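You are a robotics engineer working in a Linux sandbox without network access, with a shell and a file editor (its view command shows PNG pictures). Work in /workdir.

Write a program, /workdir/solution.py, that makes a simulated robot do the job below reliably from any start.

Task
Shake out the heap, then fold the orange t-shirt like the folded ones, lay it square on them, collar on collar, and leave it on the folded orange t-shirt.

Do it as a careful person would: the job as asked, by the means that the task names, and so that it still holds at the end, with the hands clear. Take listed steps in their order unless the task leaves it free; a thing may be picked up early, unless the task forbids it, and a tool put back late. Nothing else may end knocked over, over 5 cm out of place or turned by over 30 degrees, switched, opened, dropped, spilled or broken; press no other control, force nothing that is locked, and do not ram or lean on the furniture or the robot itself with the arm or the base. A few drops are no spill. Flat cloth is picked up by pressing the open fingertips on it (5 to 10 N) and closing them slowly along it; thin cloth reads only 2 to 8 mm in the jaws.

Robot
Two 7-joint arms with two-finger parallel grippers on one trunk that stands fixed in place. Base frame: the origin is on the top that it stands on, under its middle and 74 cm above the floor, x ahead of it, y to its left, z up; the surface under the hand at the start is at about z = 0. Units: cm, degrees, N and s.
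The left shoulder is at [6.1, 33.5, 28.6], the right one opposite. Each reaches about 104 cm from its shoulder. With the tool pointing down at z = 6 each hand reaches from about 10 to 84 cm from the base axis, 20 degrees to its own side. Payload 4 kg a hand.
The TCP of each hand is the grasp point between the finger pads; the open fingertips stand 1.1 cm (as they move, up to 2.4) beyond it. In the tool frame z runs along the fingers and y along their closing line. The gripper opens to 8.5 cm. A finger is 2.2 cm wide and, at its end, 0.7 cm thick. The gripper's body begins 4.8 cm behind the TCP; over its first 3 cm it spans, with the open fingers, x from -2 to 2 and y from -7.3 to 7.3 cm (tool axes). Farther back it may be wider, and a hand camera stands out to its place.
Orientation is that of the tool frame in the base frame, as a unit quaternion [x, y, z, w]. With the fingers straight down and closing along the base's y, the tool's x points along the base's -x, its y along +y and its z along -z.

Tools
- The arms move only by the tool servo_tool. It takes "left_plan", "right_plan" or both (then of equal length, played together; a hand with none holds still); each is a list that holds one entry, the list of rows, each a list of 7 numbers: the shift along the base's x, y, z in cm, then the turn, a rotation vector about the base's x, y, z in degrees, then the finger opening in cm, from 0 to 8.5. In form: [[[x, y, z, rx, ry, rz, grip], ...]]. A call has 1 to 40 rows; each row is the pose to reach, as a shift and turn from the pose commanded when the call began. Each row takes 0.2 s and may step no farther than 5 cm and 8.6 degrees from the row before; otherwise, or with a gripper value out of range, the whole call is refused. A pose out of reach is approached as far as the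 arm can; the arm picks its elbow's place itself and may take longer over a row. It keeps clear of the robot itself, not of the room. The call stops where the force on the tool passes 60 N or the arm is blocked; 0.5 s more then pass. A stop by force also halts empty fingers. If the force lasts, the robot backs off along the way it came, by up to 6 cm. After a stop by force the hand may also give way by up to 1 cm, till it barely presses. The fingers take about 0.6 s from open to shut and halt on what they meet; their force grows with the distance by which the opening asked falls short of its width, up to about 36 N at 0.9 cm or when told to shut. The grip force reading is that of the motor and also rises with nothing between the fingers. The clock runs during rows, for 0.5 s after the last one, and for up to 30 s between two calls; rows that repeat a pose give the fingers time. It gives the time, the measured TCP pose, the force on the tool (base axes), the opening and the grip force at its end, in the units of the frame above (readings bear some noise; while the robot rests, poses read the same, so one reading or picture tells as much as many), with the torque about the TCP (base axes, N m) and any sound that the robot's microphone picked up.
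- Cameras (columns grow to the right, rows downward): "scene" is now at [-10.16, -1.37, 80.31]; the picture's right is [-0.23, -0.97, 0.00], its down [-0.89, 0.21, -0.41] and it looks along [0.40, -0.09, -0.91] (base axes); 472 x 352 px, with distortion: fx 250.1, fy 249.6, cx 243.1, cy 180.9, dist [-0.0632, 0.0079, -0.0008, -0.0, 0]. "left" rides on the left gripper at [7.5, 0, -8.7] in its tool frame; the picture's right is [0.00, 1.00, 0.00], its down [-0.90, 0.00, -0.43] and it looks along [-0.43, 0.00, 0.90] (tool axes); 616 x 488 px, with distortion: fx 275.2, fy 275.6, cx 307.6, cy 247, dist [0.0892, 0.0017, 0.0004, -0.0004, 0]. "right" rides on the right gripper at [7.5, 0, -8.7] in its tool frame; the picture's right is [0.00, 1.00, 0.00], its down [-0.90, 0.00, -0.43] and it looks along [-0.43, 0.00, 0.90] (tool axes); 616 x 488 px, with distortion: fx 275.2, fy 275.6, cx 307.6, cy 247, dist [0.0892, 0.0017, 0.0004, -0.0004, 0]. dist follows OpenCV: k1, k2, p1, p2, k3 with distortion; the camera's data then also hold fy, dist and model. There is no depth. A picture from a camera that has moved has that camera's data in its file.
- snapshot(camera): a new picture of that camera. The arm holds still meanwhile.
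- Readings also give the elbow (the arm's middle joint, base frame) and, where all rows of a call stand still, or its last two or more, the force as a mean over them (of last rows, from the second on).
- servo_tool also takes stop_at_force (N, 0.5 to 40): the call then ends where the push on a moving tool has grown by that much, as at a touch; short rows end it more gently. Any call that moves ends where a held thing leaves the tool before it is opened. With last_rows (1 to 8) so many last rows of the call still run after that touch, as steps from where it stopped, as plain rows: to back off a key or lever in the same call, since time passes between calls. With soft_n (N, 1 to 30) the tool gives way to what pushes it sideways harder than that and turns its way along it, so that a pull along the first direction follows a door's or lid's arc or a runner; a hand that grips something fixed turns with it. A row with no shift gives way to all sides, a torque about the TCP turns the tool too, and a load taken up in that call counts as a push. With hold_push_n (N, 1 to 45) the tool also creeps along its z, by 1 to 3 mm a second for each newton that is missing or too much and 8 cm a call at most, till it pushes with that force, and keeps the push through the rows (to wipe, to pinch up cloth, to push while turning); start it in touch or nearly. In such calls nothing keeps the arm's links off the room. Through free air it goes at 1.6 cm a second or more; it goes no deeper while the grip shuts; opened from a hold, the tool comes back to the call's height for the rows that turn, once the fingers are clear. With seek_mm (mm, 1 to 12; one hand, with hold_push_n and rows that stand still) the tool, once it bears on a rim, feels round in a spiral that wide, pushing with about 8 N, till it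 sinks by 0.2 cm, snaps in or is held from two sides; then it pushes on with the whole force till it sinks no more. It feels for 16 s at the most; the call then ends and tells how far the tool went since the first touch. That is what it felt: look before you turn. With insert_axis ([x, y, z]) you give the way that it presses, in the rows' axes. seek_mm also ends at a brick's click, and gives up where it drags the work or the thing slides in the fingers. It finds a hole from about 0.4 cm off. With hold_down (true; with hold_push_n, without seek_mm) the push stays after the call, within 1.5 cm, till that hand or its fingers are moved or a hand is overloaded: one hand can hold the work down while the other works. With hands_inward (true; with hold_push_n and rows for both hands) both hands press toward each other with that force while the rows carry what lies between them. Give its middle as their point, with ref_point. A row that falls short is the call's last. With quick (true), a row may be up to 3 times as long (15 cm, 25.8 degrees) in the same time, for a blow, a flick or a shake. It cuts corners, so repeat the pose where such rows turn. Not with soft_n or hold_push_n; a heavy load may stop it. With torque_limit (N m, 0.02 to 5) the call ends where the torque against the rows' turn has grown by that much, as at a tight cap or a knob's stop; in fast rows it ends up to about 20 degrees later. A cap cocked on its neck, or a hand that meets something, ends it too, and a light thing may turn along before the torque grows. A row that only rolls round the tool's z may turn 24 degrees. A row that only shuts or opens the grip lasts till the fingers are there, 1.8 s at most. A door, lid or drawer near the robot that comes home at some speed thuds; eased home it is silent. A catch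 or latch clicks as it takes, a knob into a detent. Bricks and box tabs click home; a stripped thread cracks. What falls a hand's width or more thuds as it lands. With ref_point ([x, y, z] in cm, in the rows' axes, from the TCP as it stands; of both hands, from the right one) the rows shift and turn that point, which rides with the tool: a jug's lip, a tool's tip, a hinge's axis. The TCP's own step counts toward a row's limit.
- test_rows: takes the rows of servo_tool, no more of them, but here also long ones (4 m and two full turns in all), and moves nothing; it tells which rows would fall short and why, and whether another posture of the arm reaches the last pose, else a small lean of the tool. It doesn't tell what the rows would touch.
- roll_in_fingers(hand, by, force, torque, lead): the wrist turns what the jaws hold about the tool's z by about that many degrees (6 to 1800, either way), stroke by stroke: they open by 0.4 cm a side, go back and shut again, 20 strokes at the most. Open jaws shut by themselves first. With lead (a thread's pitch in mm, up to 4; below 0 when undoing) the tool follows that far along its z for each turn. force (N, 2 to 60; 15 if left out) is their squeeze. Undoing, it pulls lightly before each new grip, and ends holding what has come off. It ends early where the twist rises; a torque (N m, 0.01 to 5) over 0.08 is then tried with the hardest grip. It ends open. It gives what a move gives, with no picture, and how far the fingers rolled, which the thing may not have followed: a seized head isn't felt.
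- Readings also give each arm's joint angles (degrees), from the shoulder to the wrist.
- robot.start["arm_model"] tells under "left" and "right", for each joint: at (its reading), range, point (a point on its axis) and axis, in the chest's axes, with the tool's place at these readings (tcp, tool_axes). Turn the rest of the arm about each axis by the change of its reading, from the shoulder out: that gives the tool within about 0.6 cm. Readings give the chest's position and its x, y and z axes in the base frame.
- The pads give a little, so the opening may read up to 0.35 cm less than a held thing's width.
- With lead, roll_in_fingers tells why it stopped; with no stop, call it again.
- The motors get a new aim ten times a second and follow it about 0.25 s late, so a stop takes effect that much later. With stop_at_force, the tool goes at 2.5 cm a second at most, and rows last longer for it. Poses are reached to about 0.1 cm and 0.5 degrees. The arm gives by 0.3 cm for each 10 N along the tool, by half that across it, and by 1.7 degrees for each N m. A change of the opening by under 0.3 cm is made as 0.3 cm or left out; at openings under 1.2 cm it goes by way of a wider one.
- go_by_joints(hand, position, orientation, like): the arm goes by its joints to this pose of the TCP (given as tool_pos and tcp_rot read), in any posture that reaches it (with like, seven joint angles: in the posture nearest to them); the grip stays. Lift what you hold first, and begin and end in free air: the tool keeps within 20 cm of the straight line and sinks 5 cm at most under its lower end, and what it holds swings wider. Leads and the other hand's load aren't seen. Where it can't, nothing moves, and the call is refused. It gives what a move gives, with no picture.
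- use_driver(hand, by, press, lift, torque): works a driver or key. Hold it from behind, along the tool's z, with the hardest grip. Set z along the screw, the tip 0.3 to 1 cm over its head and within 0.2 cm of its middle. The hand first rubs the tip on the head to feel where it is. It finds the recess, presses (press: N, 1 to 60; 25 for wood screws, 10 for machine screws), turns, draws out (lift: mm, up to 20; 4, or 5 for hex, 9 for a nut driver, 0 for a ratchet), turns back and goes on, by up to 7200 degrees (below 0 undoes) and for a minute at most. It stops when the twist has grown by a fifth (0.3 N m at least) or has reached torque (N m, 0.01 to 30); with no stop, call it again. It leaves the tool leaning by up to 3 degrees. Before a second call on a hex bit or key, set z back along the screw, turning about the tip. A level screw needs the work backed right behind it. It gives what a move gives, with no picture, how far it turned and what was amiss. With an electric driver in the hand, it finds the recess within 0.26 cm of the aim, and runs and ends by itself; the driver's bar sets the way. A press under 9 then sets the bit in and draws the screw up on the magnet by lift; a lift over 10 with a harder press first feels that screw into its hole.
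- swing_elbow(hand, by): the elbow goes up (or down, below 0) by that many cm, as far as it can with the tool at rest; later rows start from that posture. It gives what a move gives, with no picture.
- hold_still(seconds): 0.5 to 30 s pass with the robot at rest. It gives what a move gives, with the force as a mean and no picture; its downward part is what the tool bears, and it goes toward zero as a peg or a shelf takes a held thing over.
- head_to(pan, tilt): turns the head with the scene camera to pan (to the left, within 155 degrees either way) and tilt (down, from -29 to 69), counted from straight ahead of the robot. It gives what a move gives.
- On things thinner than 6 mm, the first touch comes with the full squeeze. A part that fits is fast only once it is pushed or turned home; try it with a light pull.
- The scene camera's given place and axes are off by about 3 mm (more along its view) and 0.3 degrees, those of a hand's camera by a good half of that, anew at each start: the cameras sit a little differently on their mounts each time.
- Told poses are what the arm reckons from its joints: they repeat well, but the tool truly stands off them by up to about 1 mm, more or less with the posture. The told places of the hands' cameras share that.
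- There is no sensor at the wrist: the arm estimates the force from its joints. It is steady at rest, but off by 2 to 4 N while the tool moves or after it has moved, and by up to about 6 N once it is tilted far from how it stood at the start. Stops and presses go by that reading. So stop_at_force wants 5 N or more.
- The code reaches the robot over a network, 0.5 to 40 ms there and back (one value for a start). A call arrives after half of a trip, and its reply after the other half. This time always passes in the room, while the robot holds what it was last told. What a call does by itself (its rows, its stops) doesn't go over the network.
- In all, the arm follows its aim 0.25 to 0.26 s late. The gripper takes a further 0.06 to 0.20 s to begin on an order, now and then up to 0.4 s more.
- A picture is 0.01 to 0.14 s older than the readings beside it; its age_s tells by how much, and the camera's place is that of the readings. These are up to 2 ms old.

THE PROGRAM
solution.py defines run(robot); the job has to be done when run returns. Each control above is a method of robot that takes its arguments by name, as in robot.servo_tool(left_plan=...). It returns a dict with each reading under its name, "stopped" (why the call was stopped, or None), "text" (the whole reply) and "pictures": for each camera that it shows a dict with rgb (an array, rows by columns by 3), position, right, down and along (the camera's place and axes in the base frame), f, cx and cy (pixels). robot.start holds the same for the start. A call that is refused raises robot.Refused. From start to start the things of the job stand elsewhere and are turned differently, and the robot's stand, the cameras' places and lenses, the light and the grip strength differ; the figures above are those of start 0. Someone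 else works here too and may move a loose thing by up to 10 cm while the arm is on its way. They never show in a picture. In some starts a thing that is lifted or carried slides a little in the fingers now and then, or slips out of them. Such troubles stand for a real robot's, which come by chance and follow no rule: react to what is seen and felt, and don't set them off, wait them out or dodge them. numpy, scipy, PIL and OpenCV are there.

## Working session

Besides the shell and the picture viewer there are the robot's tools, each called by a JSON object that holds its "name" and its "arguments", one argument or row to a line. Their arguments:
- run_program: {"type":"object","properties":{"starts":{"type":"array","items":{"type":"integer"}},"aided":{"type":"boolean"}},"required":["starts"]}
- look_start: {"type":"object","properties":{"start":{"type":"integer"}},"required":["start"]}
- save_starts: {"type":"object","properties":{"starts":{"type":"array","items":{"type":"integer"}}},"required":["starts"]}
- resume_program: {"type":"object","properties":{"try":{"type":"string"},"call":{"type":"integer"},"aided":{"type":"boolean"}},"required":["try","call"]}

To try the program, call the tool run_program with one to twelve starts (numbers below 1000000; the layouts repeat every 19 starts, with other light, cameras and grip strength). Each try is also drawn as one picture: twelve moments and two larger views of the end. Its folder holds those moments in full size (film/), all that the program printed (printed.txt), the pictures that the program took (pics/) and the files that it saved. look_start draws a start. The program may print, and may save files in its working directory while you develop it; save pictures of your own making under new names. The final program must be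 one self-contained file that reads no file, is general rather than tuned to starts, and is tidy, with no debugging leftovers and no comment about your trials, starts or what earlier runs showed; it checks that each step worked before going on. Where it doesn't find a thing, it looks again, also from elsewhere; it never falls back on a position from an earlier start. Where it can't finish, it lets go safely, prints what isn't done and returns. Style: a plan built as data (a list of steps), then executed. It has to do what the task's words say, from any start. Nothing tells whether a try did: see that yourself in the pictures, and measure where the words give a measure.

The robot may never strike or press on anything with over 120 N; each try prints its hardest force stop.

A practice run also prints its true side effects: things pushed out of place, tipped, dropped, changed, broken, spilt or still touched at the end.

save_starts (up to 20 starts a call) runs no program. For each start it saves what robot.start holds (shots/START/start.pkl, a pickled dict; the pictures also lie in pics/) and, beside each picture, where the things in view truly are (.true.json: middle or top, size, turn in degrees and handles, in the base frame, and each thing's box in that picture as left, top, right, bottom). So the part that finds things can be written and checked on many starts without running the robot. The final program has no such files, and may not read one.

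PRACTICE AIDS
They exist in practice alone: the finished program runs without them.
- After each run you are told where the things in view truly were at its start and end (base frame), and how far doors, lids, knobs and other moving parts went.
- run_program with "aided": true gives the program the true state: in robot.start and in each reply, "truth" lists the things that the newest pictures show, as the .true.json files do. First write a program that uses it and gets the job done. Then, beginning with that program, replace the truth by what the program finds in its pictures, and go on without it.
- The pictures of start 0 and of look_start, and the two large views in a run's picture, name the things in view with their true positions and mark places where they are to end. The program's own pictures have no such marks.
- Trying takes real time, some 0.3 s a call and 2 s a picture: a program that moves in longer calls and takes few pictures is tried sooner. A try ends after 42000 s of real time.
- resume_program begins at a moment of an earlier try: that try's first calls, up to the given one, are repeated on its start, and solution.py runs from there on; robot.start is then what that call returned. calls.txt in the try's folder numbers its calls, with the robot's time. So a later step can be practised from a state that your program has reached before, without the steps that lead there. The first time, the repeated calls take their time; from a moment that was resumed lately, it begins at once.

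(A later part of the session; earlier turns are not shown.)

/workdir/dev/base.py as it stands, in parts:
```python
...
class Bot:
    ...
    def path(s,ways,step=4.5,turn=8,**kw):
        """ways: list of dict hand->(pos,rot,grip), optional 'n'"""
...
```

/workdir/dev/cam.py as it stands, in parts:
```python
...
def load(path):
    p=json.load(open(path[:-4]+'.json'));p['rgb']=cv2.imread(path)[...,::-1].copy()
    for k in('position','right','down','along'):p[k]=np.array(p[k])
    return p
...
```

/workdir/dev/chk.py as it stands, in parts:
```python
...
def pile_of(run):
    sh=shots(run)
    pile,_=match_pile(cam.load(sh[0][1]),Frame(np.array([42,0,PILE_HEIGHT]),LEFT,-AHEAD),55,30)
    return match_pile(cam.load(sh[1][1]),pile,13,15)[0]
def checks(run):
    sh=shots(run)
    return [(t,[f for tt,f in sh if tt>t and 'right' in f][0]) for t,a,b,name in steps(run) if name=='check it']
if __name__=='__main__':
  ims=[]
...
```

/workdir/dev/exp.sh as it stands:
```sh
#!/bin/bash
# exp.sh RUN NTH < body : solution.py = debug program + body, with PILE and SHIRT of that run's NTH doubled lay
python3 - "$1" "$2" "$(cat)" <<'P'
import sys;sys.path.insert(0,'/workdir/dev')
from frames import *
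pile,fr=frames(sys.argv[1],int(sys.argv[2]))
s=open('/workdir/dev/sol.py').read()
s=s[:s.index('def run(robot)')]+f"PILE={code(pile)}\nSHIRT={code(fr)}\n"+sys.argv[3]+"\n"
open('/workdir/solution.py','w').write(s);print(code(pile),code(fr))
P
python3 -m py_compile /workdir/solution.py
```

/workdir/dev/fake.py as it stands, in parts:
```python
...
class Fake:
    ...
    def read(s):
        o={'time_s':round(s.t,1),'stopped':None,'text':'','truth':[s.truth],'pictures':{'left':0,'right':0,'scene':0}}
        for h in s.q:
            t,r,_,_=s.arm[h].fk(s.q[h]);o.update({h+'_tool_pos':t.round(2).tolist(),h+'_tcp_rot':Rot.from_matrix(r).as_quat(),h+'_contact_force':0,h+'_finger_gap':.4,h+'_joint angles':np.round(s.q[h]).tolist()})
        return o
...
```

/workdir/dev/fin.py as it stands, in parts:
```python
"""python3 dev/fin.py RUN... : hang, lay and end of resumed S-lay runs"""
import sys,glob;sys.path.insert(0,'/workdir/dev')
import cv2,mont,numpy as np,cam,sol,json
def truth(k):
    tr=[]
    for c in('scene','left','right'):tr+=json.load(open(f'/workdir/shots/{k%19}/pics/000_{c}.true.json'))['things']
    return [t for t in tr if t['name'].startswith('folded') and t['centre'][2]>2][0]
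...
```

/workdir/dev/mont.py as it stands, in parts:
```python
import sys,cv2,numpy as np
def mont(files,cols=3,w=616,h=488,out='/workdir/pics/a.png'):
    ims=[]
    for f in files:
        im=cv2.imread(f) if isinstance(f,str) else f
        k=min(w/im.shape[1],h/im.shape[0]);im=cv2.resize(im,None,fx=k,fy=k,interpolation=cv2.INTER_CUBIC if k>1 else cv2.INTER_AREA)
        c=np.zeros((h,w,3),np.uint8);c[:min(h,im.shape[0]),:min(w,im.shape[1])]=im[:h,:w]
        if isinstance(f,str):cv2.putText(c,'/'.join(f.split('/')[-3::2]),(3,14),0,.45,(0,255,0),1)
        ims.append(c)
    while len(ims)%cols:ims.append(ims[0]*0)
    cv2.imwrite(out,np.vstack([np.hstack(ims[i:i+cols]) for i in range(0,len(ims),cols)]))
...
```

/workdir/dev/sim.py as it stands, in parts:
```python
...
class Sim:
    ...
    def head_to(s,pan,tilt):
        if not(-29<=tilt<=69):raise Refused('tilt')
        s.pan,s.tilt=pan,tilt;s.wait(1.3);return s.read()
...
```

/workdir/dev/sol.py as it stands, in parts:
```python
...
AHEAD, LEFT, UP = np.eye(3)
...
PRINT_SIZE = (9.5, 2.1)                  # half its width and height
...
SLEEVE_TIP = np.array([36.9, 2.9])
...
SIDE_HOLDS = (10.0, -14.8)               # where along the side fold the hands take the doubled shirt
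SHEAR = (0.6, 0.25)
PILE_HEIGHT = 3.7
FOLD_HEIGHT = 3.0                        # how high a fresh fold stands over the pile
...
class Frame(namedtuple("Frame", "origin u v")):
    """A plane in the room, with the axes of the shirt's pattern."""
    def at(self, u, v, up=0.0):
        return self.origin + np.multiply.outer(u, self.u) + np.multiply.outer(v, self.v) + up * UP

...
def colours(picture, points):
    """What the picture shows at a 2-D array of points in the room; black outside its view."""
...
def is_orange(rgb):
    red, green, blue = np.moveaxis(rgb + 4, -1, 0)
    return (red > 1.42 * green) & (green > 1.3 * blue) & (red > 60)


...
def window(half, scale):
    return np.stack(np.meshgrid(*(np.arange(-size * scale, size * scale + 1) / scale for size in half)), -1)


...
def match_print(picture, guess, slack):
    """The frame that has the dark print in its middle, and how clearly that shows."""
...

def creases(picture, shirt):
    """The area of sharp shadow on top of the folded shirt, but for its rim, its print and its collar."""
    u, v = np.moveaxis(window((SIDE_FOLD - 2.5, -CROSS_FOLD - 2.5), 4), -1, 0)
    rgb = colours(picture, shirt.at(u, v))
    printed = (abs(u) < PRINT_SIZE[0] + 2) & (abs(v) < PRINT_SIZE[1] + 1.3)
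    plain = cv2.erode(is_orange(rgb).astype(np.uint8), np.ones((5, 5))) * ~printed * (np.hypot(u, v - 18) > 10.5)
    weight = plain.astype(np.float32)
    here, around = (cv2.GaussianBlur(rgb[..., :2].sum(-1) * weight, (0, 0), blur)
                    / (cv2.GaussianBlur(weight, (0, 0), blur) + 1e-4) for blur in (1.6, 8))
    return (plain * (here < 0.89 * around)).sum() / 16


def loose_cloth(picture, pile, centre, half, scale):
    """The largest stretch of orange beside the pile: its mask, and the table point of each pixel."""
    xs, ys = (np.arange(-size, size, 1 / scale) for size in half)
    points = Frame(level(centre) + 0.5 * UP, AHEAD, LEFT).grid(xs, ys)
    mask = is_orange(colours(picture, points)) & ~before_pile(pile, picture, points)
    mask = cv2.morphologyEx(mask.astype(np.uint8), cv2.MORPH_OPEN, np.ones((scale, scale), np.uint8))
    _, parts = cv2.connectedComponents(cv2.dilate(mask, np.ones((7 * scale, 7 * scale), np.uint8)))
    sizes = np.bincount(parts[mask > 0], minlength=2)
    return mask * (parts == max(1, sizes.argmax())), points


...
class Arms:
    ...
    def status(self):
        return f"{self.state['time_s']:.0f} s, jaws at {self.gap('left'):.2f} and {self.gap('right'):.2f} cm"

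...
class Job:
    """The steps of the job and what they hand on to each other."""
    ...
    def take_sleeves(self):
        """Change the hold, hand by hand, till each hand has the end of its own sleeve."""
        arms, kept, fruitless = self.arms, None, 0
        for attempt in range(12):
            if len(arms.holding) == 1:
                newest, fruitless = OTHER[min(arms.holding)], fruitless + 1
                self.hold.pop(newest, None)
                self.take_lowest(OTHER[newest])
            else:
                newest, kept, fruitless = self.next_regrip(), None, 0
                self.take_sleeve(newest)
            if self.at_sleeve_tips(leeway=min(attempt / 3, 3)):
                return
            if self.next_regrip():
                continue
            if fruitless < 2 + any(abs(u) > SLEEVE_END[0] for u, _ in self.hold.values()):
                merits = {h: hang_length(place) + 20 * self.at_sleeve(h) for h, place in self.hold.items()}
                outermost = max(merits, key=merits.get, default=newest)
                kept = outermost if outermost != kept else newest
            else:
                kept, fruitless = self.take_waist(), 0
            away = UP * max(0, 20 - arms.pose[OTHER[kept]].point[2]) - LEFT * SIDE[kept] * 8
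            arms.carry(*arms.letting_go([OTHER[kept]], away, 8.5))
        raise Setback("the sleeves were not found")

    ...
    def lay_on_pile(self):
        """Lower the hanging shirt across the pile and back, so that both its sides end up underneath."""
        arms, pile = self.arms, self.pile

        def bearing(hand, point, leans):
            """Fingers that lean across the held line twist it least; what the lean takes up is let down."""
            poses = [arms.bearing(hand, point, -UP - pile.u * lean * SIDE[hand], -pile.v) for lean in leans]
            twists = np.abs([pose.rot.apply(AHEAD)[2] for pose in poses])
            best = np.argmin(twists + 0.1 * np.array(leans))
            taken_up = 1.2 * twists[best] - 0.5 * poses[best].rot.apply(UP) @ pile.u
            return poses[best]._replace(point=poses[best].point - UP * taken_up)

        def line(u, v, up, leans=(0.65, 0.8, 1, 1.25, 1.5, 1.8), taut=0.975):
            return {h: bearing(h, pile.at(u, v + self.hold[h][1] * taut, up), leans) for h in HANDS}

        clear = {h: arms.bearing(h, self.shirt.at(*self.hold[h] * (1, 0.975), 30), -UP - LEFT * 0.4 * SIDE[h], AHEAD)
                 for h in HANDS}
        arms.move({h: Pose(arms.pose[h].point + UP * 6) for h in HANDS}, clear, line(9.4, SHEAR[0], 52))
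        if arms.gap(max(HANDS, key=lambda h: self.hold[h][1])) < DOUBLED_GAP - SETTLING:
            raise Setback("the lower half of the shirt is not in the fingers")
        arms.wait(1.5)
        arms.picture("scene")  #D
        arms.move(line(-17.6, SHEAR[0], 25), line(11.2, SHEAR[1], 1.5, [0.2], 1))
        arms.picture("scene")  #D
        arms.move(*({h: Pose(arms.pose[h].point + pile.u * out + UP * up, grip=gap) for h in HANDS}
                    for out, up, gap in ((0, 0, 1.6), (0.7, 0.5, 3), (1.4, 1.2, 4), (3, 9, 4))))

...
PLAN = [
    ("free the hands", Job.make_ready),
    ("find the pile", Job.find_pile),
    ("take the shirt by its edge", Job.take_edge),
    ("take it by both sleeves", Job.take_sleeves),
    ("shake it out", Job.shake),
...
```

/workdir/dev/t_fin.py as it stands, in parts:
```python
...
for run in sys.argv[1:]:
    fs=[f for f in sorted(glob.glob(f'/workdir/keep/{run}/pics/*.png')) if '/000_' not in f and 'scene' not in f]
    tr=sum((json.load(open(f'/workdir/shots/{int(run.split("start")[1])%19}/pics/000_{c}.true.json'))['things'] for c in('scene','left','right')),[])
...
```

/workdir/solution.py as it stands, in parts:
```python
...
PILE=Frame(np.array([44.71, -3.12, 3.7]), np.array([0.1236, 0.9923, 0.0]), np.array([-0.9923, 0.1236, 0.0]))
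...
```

```bash
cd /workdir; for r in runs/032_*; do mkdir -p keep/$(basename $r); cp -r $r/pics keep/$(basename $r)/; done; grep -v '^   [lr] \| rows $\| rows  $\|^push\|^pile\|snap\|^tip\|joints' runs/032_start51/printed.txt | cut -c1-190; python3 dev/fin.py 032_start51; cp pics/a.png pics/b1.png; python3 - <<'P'
import sys,glob,json;sys.path.insert(0,'/workdir/dev')
import cv2,mont,numpy as np
fs=[f for f in sorted(glob.glob('keep/032_start51/pics/*.png')) if '/000_' not in f]
n=lambda f:int(f.split('/')[-1][:3])
ims=[]
for i,f in enumerate(fs[:-10]):
    nxt=fs[i+1];prv=fs[i-1]
    if 'scene' in f:
        if n(f)-n(prv)==1 and 'scene' not in prv or 'scene' in nxt and n(nxt)-n(f)<=3:continue
    elif 'scene' in nxt and n(nxt)-n(f)==1:continue
    im=cv2.imread(f);cv2.putText(im,f.split('/')[-1],(3,20),0,.7,(0,255,0),2);ims.append(im)
mont.mont(ims,5,352,270)
a=cv2.imread('pics/a.png');b=cv2.imread('pics/b1.png');cv2.imwrite('pics/a.png',np.vstack([a,b[:,:a.shape[1]]]))
P
```

```text
lowest 44.3 36.0 left
corner [35.0, 49.32, 0.0] expected [36.0, 53.07, 0.0] [1.0, 0.0, 0.0]
== take it by both sleeves 242 s, jaws at 0.36 and 8.47 cm
sag 8.41 72.28
sag 5.01 74.89
fits [(0.9, [[34, 6], [-22, -48]], 1), (0.9, [[32, 6], [-22, -48]], 1), (0.87, [[-33, 6], [22, -48]], 1), (0.87, [[-33, 6], [25, -48]], 1), (0.83, [[33, 7], [-22, -48]], -1)]
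hold {'left': array([33.5,  6.5]), 'right': array([-22.5 , -47.75])} 0.9
corner [48.0, 27.27, 0.0] expected [47.0, 26.52, 0.0] [0.91, -0.4, 0.0]
sag 10.01 59.05
sag 6.19 63.57
sag 3.7 65.18
fits [(0.82, [[-34, 6], [35, 5]], 1), (0.82, [[-34, 6], [35, 5]], -1), (0.74, [[33, 8], [-36, 5]], 1), (0.74, [[33, 8], [-36, 5]], -1), (0.74, [[33, 8], [-36, 5]], 1)]
hold {'left': array([-34.  ,   5.75]), 'right': array([34.75,  5.  ])} 0.82
sag 7.9 74.81
fits [(0.88, [[-26, -47], [36, 4]], -1), (0.84, [[-25, -46], [34, 6]], 1), (0.83, [[-23, -47], [34, 7]], 1), (0.8, [[24, -46], [-34, 6]], 1), (0.8, [[22, -46], [-34, 6]], 1)]
hold {'left': array([-25.5, -47. ]), 'right': array([35.5 ,  4.25])} 0.88
corner [54.75, 43.75, 0.0] expected [47.0, 45.5, 0.0] [0.89, 0.45, 0.0]
sag 11.15 44.06
fits [(0.76, [[-26, -45], [-34, 2]], 1), (0.76, [[-26, -45], [-34, 2]], -1), (0.65, [[27, -46], [31, 4]], 1), (0.65, [[27, -46], [31, 4]], -1), (0.62, [[-22, -46], [20, -41]], 1)]
hold {'left': array([-25.5 , -44.75]), 'right': array([-34.,   2.])} 0.76
sag 5.06 75.0
fits [(0.9, [[22, -50], [-37, 1]], 1), (0.9, [[-22, -50], [37, 0]], 1), (0.85, [[16, -48], [-32, 6]], 1), (0.84, [[-22, -51], [38, 0]], -1), (0.84, [[37, 6], [-36, -8]], 1)]
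hold {'left': array([ 21.75, -50.  ]), 'right': array([-37.  ,   1.25])} 0.9
corner [45.0, 52.32, 0.0] expected [47.0, 55.07, 0.0] [0.9, 0.44, 0.0]
sag 12.15 57.15
sag 7.41 64.03
sag 5.09 66.31
fits [(0.91, [[34, 5], [-35, 4]], 1), (0.91, [[34, 5], [-35, 4]], -1), (0.88, [[34, 2], [-35, 2]], 1), (0.88, [[34, 2], [-35, 2]], -1), (0.72, [[8, -46], [-41, 1]], 1)]
hold {'left': array([33.75,  4.75]), 'right': array([-34.75,   4.25])} 0.91
== shake it out 379 s, jaws at 0.36 and 0.36 cm
== lay it open 382 s, jaws at 0.36 and 0.36 cm
== take it by its middle 388 s, jaws at 0.36 and 0.36 cm
middle left [37.1, 60.42, 0.0] 0.88 0.89
middle right [36.23, 16.83, 0.0] 0.9 0.87
== lay it down doubled 403 s, jaws at 0.36 and 0.47 cm
== take it along one side 412 s, jaws at 0.36 and 0.44 cm
doubled [39.89, -38.8, 0.6] [0.02, 1.0, 0.0] expected [37.7, -39.19, 0.3] 0.97 print [0.03, -0.07] [0.03, 1.0, 0.0] 0.31 0.31
== fold it onto the pile 442 s, jaws at 0.80 and 0.84 cm
== check it 456 s, jaws at 3.95 and 4.01 cm
check [-0.5, -0.0] [0.12, 0.99, 0.0] [0.12, 0.99, 0.0] 0.29 0.5 [np.float64(0.0), np.float64(0.0), np.float64(0.0), np.float64(0.0)]
creases 0.0
```

View /workdir/pics/a.png

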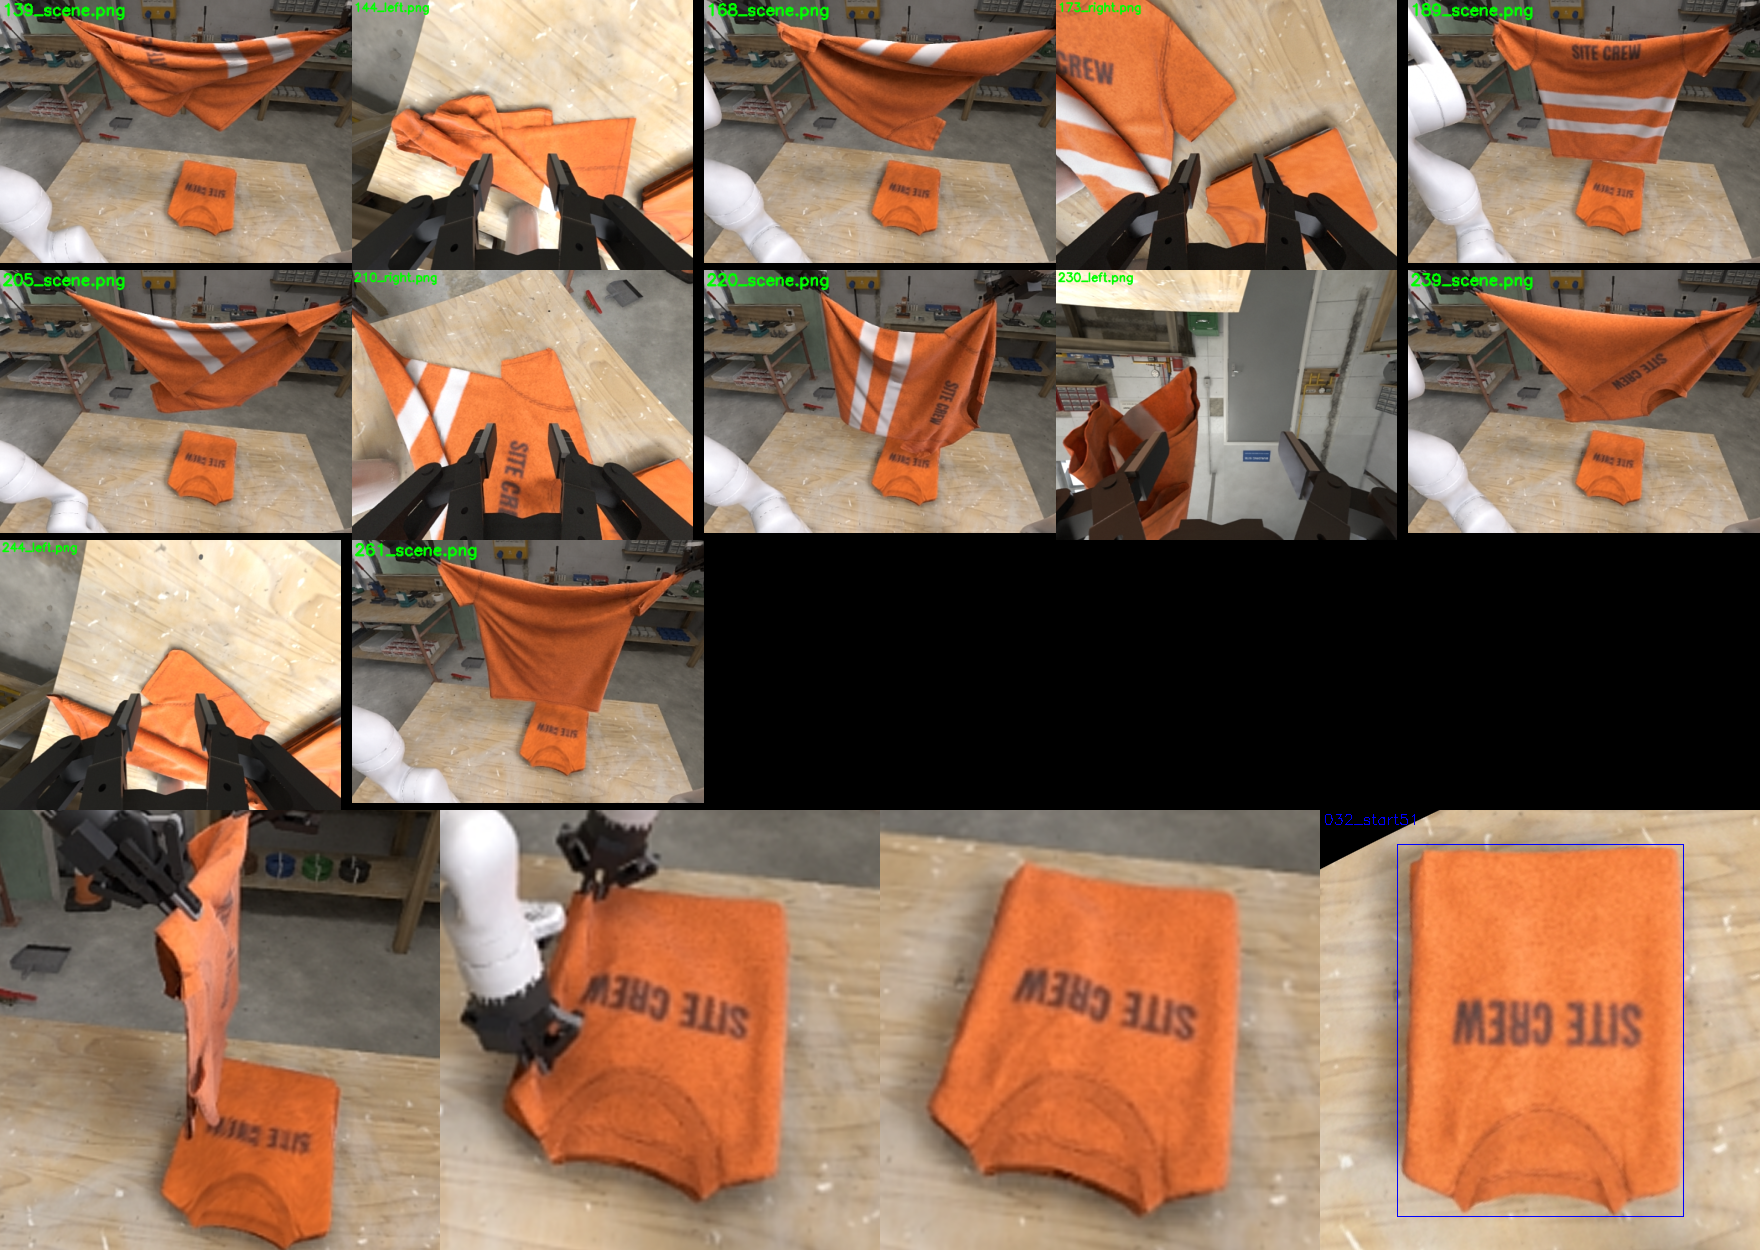

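```bash
cd /workdir; cat > dev/t_cr.py <<'P'
import sys,glob,pickle,os;sys.path.insert(0,'/workdir/dev')
from chk import *
import json
def truth(k):
    tr=[]
    for c in('scene','left','right'):tr+=json.load(open(f'/workdir/shots/{k%19}/pics/000_{c}.true.json'))['things']
    return [t for t in tr if t['name'].startswith('folded') and t['centre'][2]>2][0]
def samples():
    if os.path.exists('/tmp/cr.pkl'):return pickle.load(open('/tmp/cr.pkl','rb'))
    out=[]
    for run in sorted(os.listdir('/workdir/keep')):
        if run[:3] in('026','028','029','032'):
            t=truth(int(run.split('start')[1]));y=np.radians(t['yaw']-90)
            pile=Frame(np.array(t['centre'][:2]+[3.7]),np.array([-np.sin(y),np.cos(y),0]),-np.array([np.cos(y),np.sin(y),0]))
            fs=[sorted(glob.glob(f'/workdir/keep/{run}/pics/*right.png'))[-1]]
        elif run[:3] in('030','031'):continue
        else:
            try:pile=pile_of(run);fs=[f for t,f in checks(run)]
            except Exception as e:print(run,e);continue
        for f in fs:
            p=cam.load(f);pr,cl=match_print(p,pile._replace(origin=pile.origin+UP),6);out.append((run[:3]+'/'+run[9:],p,tuple(pr),tuple(pile)))
    pickle.dump(out,open('/tmp/cr.pkl','wb'));return out
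if __name__=='__main__':
  ims=[]
  for name,p,pr,pile in samples():
    pr=Frame(*pr);u,v=np.moveaxis(window((16,20),4),-1,0);rgb=colours(p,pr.at(u,v))
    lum=rgb[...,:2].sum(-1);fine=cv2.GaussianBlur(lum,(0,0),1.2)
    closed=cv2.morphologyEx(fine,cv2.MORPH_CLOSE,cv2.getStructuringElement(cv2.MORPH_ELLIPSE,(11,11)))
    d=(1-fine/closed)
    im=np.hstack([rgb[...,::-1].astype(np.uint8),cv2.applyColorMap((d/.3*255).clip(0,255).astype(np.uint8),cv2.COLORMAP_JET)])
    im=cv2.resize(np.hstack([im[:,:129][:,::-1],im[:,129:][:,::-1]]),None,fx=1.75,fy=1.75);cv2.putText(im,f'{name} {creases(p,pr):.1f}',(3,14),0,.5,(255,255,255),1);ims.append(im)
  mont.mont(ims,4,452,282)
P
python3 dev/t_cr.py
```

```text
(no output)
```

View /workdir/pics/a.png

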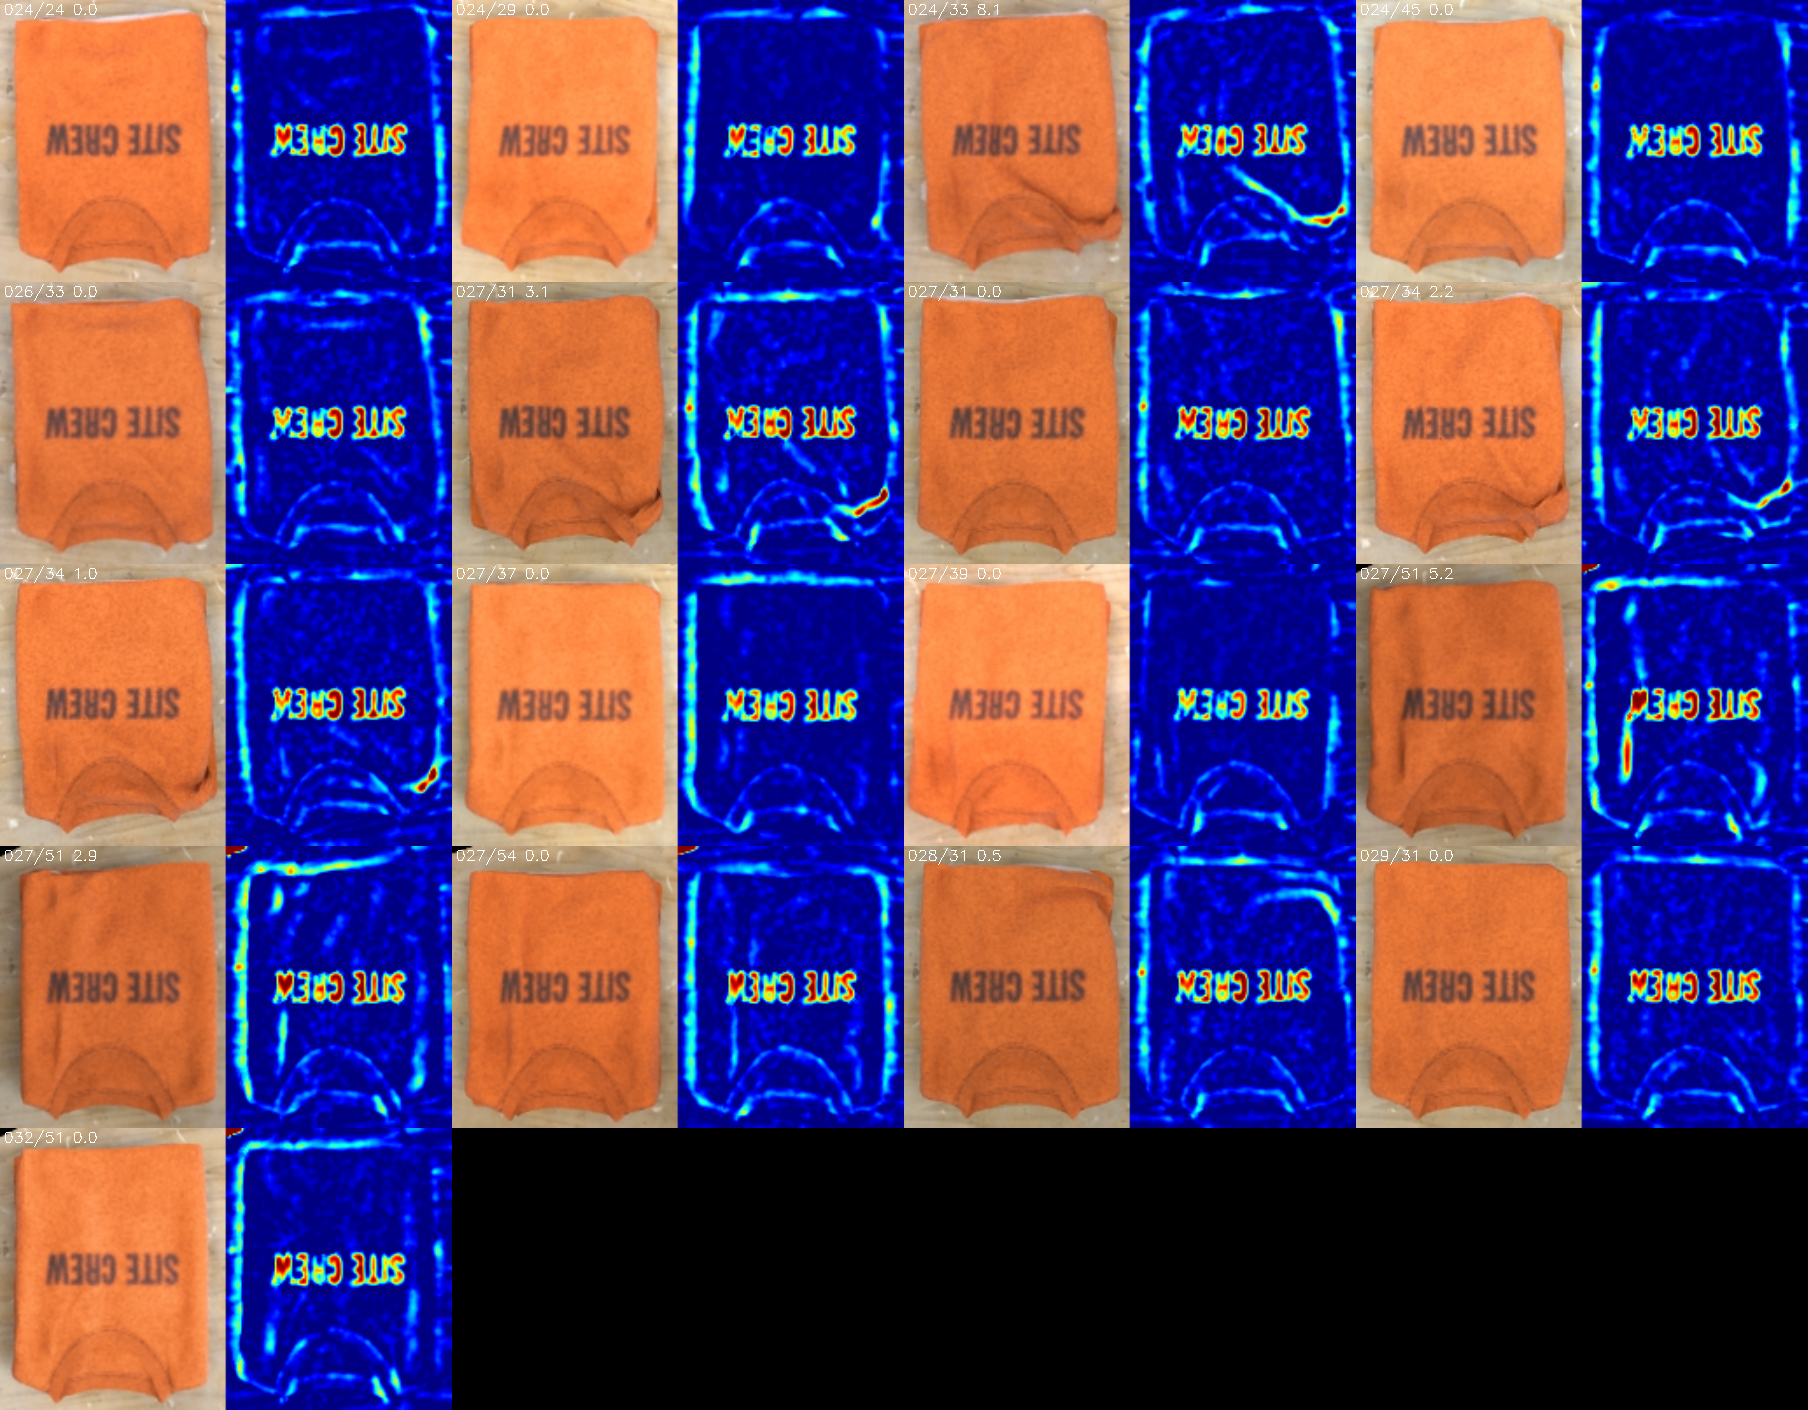

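```bash
cd /workdir; cat > /tmp/c.py <<'P'
import sys;sys.path.insert(0,'/workdir/dev')
from t_cr import *
def cr(picture, shirt,th,er):
    u, v = np.moveaxis(window((16, 20), 4), -1, 0)
    rgb = colours(picture, shirt.at(u, v))
    disc = cv2.getStructuringElement(cv2.MORPH_ELLIPSE, (11, 11))
    light = cv2.GaussianBlur(rgb[..., :2].sum(-1), (0, 0), 1.2)
    shadow = light < th * cv2.morphologyEx(light, cv2.MORPH_CLOSE, disc)
    top = cv2.erode(cv2.morphologyEx(is_orange(rgb).astype(np.uint8), cv2.MORPH_CLOSE, disc), disc if er==0 else np.ones((er,er))) > 0
    printed = (abs(u) < PRINT_SIZE[0] + 2) & (abs(v) < PRINT_SIZE[1] + 1.3)
    return (shadow & top & ~printed & (np.hypot(u, v - 18) > 10.5)).sum() / 16
for name,p,pr,pile in samples():
    print(name,*[[round(float(cr(p,Frame(*pr),th,er)),1) for th in(.89,.86,.83,.8)] for er in(0,13)])
P
python3 /tmp/c.py
```

```text
024/24 [0.0, 0.0, 0.0, 0.0] [0.0, 0.0, 0.0, 0.0]
024/29 [0.6, 0.4, 0.2, 0.0] [0.1, 0.0, 0.0, 0.0]
024/33 [10.9, 6.6, 3.7, 1.9] [10.2, 6.1, 3.3, 1.9]
024/45 [0.0, 0.0, 0.0, 0.0] [0.0, 0.0, 0.0, 0.0]
026/33 [0.0, 0.0, 0.0, 0.0] [0.0, 0.0, 0.0, 0.0]
027/31 [5.9, 4.6, 3.6, 3.1] [5.3, 4.1, 3.3, 2.9]
027/31 [0.0, 0.0, 0.0, 0.0] [0.0, 0.0, 0.0, 0.0]
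027/34 [4.3, 3.2, 1.8, 0.9] [3.8, 2.8, 1.4, 0.6]
027/34 [7.3, 5.6, 4.3, 3.7] [6.2, 4.9, 4.1, 3.5]
027/37 [0.0, 0.0, 0.0, 0.0] [0.0, 0.0, 0.0, 0.0]
027/39 [0.0, 0.0, 0.0, 0.0] [0.0, 0.0, 0.0, 0.0]
027/51 [11.9, 6.7, 5.1, 3.8] [11.9, 6.7, 5.1, 3.8]
027/51 [7.7, 2.9, 0.5, 0.0] [7.7, 2.9, 0.5, 0.0]
027/54 [0.2, 0.0, 0.0, 0.0] [0.2, 0.0, 0.0, 0.0]
028/31 [3.3, 1.9, 0.4, 0.0] [2.6, 1.5, 0.2, 0.0]
029/31 [0.0, 0.0, 0.0, 0.0] [0.0, 0.0, 0.0, 0.0]
032/51 [0.9, 0.0, 0.0, 0.0] [0.9, 0.0, 0.0, 0.0]
```

```bash
cd /workdir; python3 - <<'P'
s=open('dev/sol.py').read()
old=s[s.index('def creases('):s.index('def loose_cloth(')]
new='''def creases(picture, shirt):
    """The area of narrow shadows on top of the folded shirt, but for its rim, its print and its collar."""
    u, v = np.moveaxis(window((16, 20), 4), -1, 0)
    rgb = colours(picture, shirt.at(u, v))
    disc = cv2.getStructuringElement(cv2.MORPH_ELLIPSE, (11, 11))
    light = cv2.GaussianBlur(rgb[..., :2].sum(-1), (0, 0), 1.2)
    shadow = light < 0.86 * cv2.morphologyEx(light, cv2.MORPH_CLOSE, disc)
    top = cv2.erode(cv2.morphologyEx(is_orange(rgb).astype(np.uint8), cv2.MORPH_CLOSE, disc), disc) > 0
    printed = (abs(u) < PRINT_SIZE[0] + 2) & (abs(v) < PRINT_SIZE[1] + 1.3)
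    return (shadow & top & ~printed & (np.hypot(u, v - 18) > 10.5)).sum() / 16


'''
s=s.replace(old,new)
s=s.replace('SHEAR = (0.6, 0.25)\n','').replace('SHEAR[0]','0.6').replace('SHEAR[1]','0.25')
open('dev/sol.py','w').write(s)
P
cat > dev/body_pick.py <<'P'
def run(robot):
    job = Job(robot); a = job.arms; job.pile = PILE; job.hold = {"left": SLEEVE_TIP}
    robot.head_to(pan=8, tilt=41)
    try:
        for name, step in PLAN[:4]:
            print("==", name, a.status()); step(job)
    except Setback as e: print("SETBACK", e)
P
dev/exp.sh 027_start31 0 < dev/body_pick.py; sed -i 's/for attempt in range(12):/for attempt in range(4):/' solution.py; cp dev/sol.py dev/old/sol_033.py
```

```text
Frame(np.array([47.73, -32.74, 3.7]), np.array([-0.0, 1.0, 0.0]), np.array([-1.0, -0.0, 0.0])) Frame(np.array([39.71, -6.62, 0.6]), np.array([-0.0244, 0.9997, 0.0]), np.array([-0.9997, -0.0244, 0.0]))
```

{"name": "resume_program", "arguments": {
  "try": "027_start31",
  "call": 64
}}

```text
start 31: the program ran to its end; ended at 227 s after 67 calls; force stops 0; side effects: crew shirt is still touched; picture: runs/033_start31/film.png
truly, at the start (base frame, cm): pile top [46.7, -33.1, 3.5], turned 89.0 degrees; orange work t-shirt middle [28.1, 30.0, 4.4], its own corners (two of the hem, then the upper outer ends) [[28.6, 39.4, 0.4], [29.9, 28.7, 0.2], [16.5, 39.7, 1.2], [35.0, 36.0, 0.1]], the middle of its top edge [23.5, 19.5, 0.4], 12% lying open; folded orange t-shirt middle [47.0, -33.2, 2.9], turned 90.0 degrees; folded orange t-shirt middle [46.5, -33.5, 0.9], turned 88.0 degrees
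truly, at the end (base frame, cm): pile top [46.7, -33.1, 3.5], turned 89.0 degrees; orange work t-shirt middle [50.2, 3.3, 51.5], its own corners (two of the hem, then the upper outer ends) [[45.7, -19.7, 18.8], [52.5, 27.3, 18.2], [52.5, 36.2, 72.9], [48.3, -28.5, 74.8]], the middle of its top edge [56.5, 2.2, 57.0], 16% lying open
26, 0, -20, 45, -3, 42, 2]
[1498s sim ] snap left 
[1499s sim ] snap scene 
tip [42.44, 2.34, 16.0]
tip [42.09, 0.45, 15.74]
[1594s sim 201.1] 10 rows  
   l [42.0, 0.1, 17.1] F[0.6, -3.2, -3.8] gap 0.24 q[-5, 60, -10, 120, -90, 78, 1] 
   r [41.9, 5.2, 95.0] F[6.0, -4.6, -3.5] gap 0.29 q[26, 0, -20, 45, -3, 41, 2]
[1691s sim 204.0] 12 rows  
   l [49.3, 41.9, 73.2] F[0.3, -0.9, 0.9] gap 0.24 q[-41, 2, -2, 45, -40, 94, -2] 
   r [49.4, -34.0, 73.2] F[1.3, -0.7, -2.2] gap 0.29 q[5, -2, 24, 48, -26, 89, 1]
[1693s sim ] snap scene 
sag 6.84 75.0
pile [47.48, -33.48, 3.7] 0.7 0.93 1.06
fits [(0.85, [[23, -44], [-33, 2]], -1), (0.85, [[24, -44], [-33, 2]], -1), (0.83, [[22, -47], [-35, 1]], 1), (0.82, [[22, -46], [-34, 2]], 1), (0.8, [[-22, -48], [34, 2]], 1)]
hold {'left': array([ 23.25, -44.  ]), 'right': array([-32.75,   2.  ])} 0.85
[1876s sim 209.5] 19 rows  
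   l [18.0, 48.0, 9.9] F[-0.5, -0.9, -2.0] gap 0.24 q[-57, 20, 7, 136, -13, 42, 12] 
   r [18.9, -28.4, 9.6] F[0.4, -0.8, 0.4] gap 0.29 q[3, 32, 20, 135, -25, 55, 24]
[2013s sim 213.5] 10 rows  
   l [46.8, 27.6, 26.0] F[0.1, -1.0, -2.4] gap 4.51 q[-9, 18, -22, 95, 8, 68, -6] 
   r [18.9, -28.4, 9.6] F[0.4, -0.9, 0.2] gap 0.29 q[3, 32, 20, 135, -25, 55, 24]
[2014s sim ] snap left 
corner [42.25, 25.12, 0.0] expected [47.0, 27.37, 0.0] [0.89, 0.46, 0.0]
[2077s sim 215.5] 7 rows  
   l [42.0, 25.3, 2.3] F[-1.5, 0.1, 9.8] gap 4.61 q[-4, 39, -22, 121, 33, 26, 19] 
   r [18.9, -28.4, 9.6] F[0.3, -0.7, 0.4] gap 0.29 q[3, 32, 20, 135, -25, 55, 24]
push {'left': 12.2} {'left': 0.06}
[2240s sim 221.4] 3 rows  
   l [42.0, 25.2, 2.6] F[-1.7, -2.1, 7.8] gap 0.77 q[-4, 39, -23, 121, 33, 26, 19] 
   r [18.9, -28.4, 9.6] F[0.4, -0.8, 0.3] gap 0.29 q[3, 32, 20, 135, -25, 55, 24]
[2336s sim 225.9] 15 rows  
   l [49.4, 33.9, 73.2] F[-0.6, -1.1, -0.4] gap 0.36 q[-48, -1, -26, 46, -29, 90, 2] 
   r [49.5, -25.8, 73.3] F[3.0, -1.9, -1.6] gap 0.29 q[18, -3, 14, 49, -9, 84, 1]
[2337s sim ] snap scene 
sag 9.98 58.66
[2357s sim 227.0] 3 rows  
   l [49.4, 36.1, 73.2] F[0.5, -1.0, 0.0] gap 0.36 q[-50, 0, -24, 46, -31, 91, 1] 
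   r [49.4, -28.0, 73.2] F[2.5, -1.3, -2.6] gap 0.29 q[16, -3, 18, 49, -14, 85, 1]
[2358s sim ] snap scene 
sag 5.01 63.19
pile [47.48, -33.47, 3.7] 0.7 0.83 1.05
fits [(0.86, [[34, 5], [-32, 5]], 1), (0.86, [[34, 5], [-32, 5]], -1), (0.84, [[34, 2], [-31, 2]], 1), (0.84, [[34, 2], [-31, 2]], -1), (0.69, [[7, -47], [-40, -1]], 1)]
hold {'left': array([34.,  5.]), 'right': array([-31.5 ,   4.75])} 0.86
```

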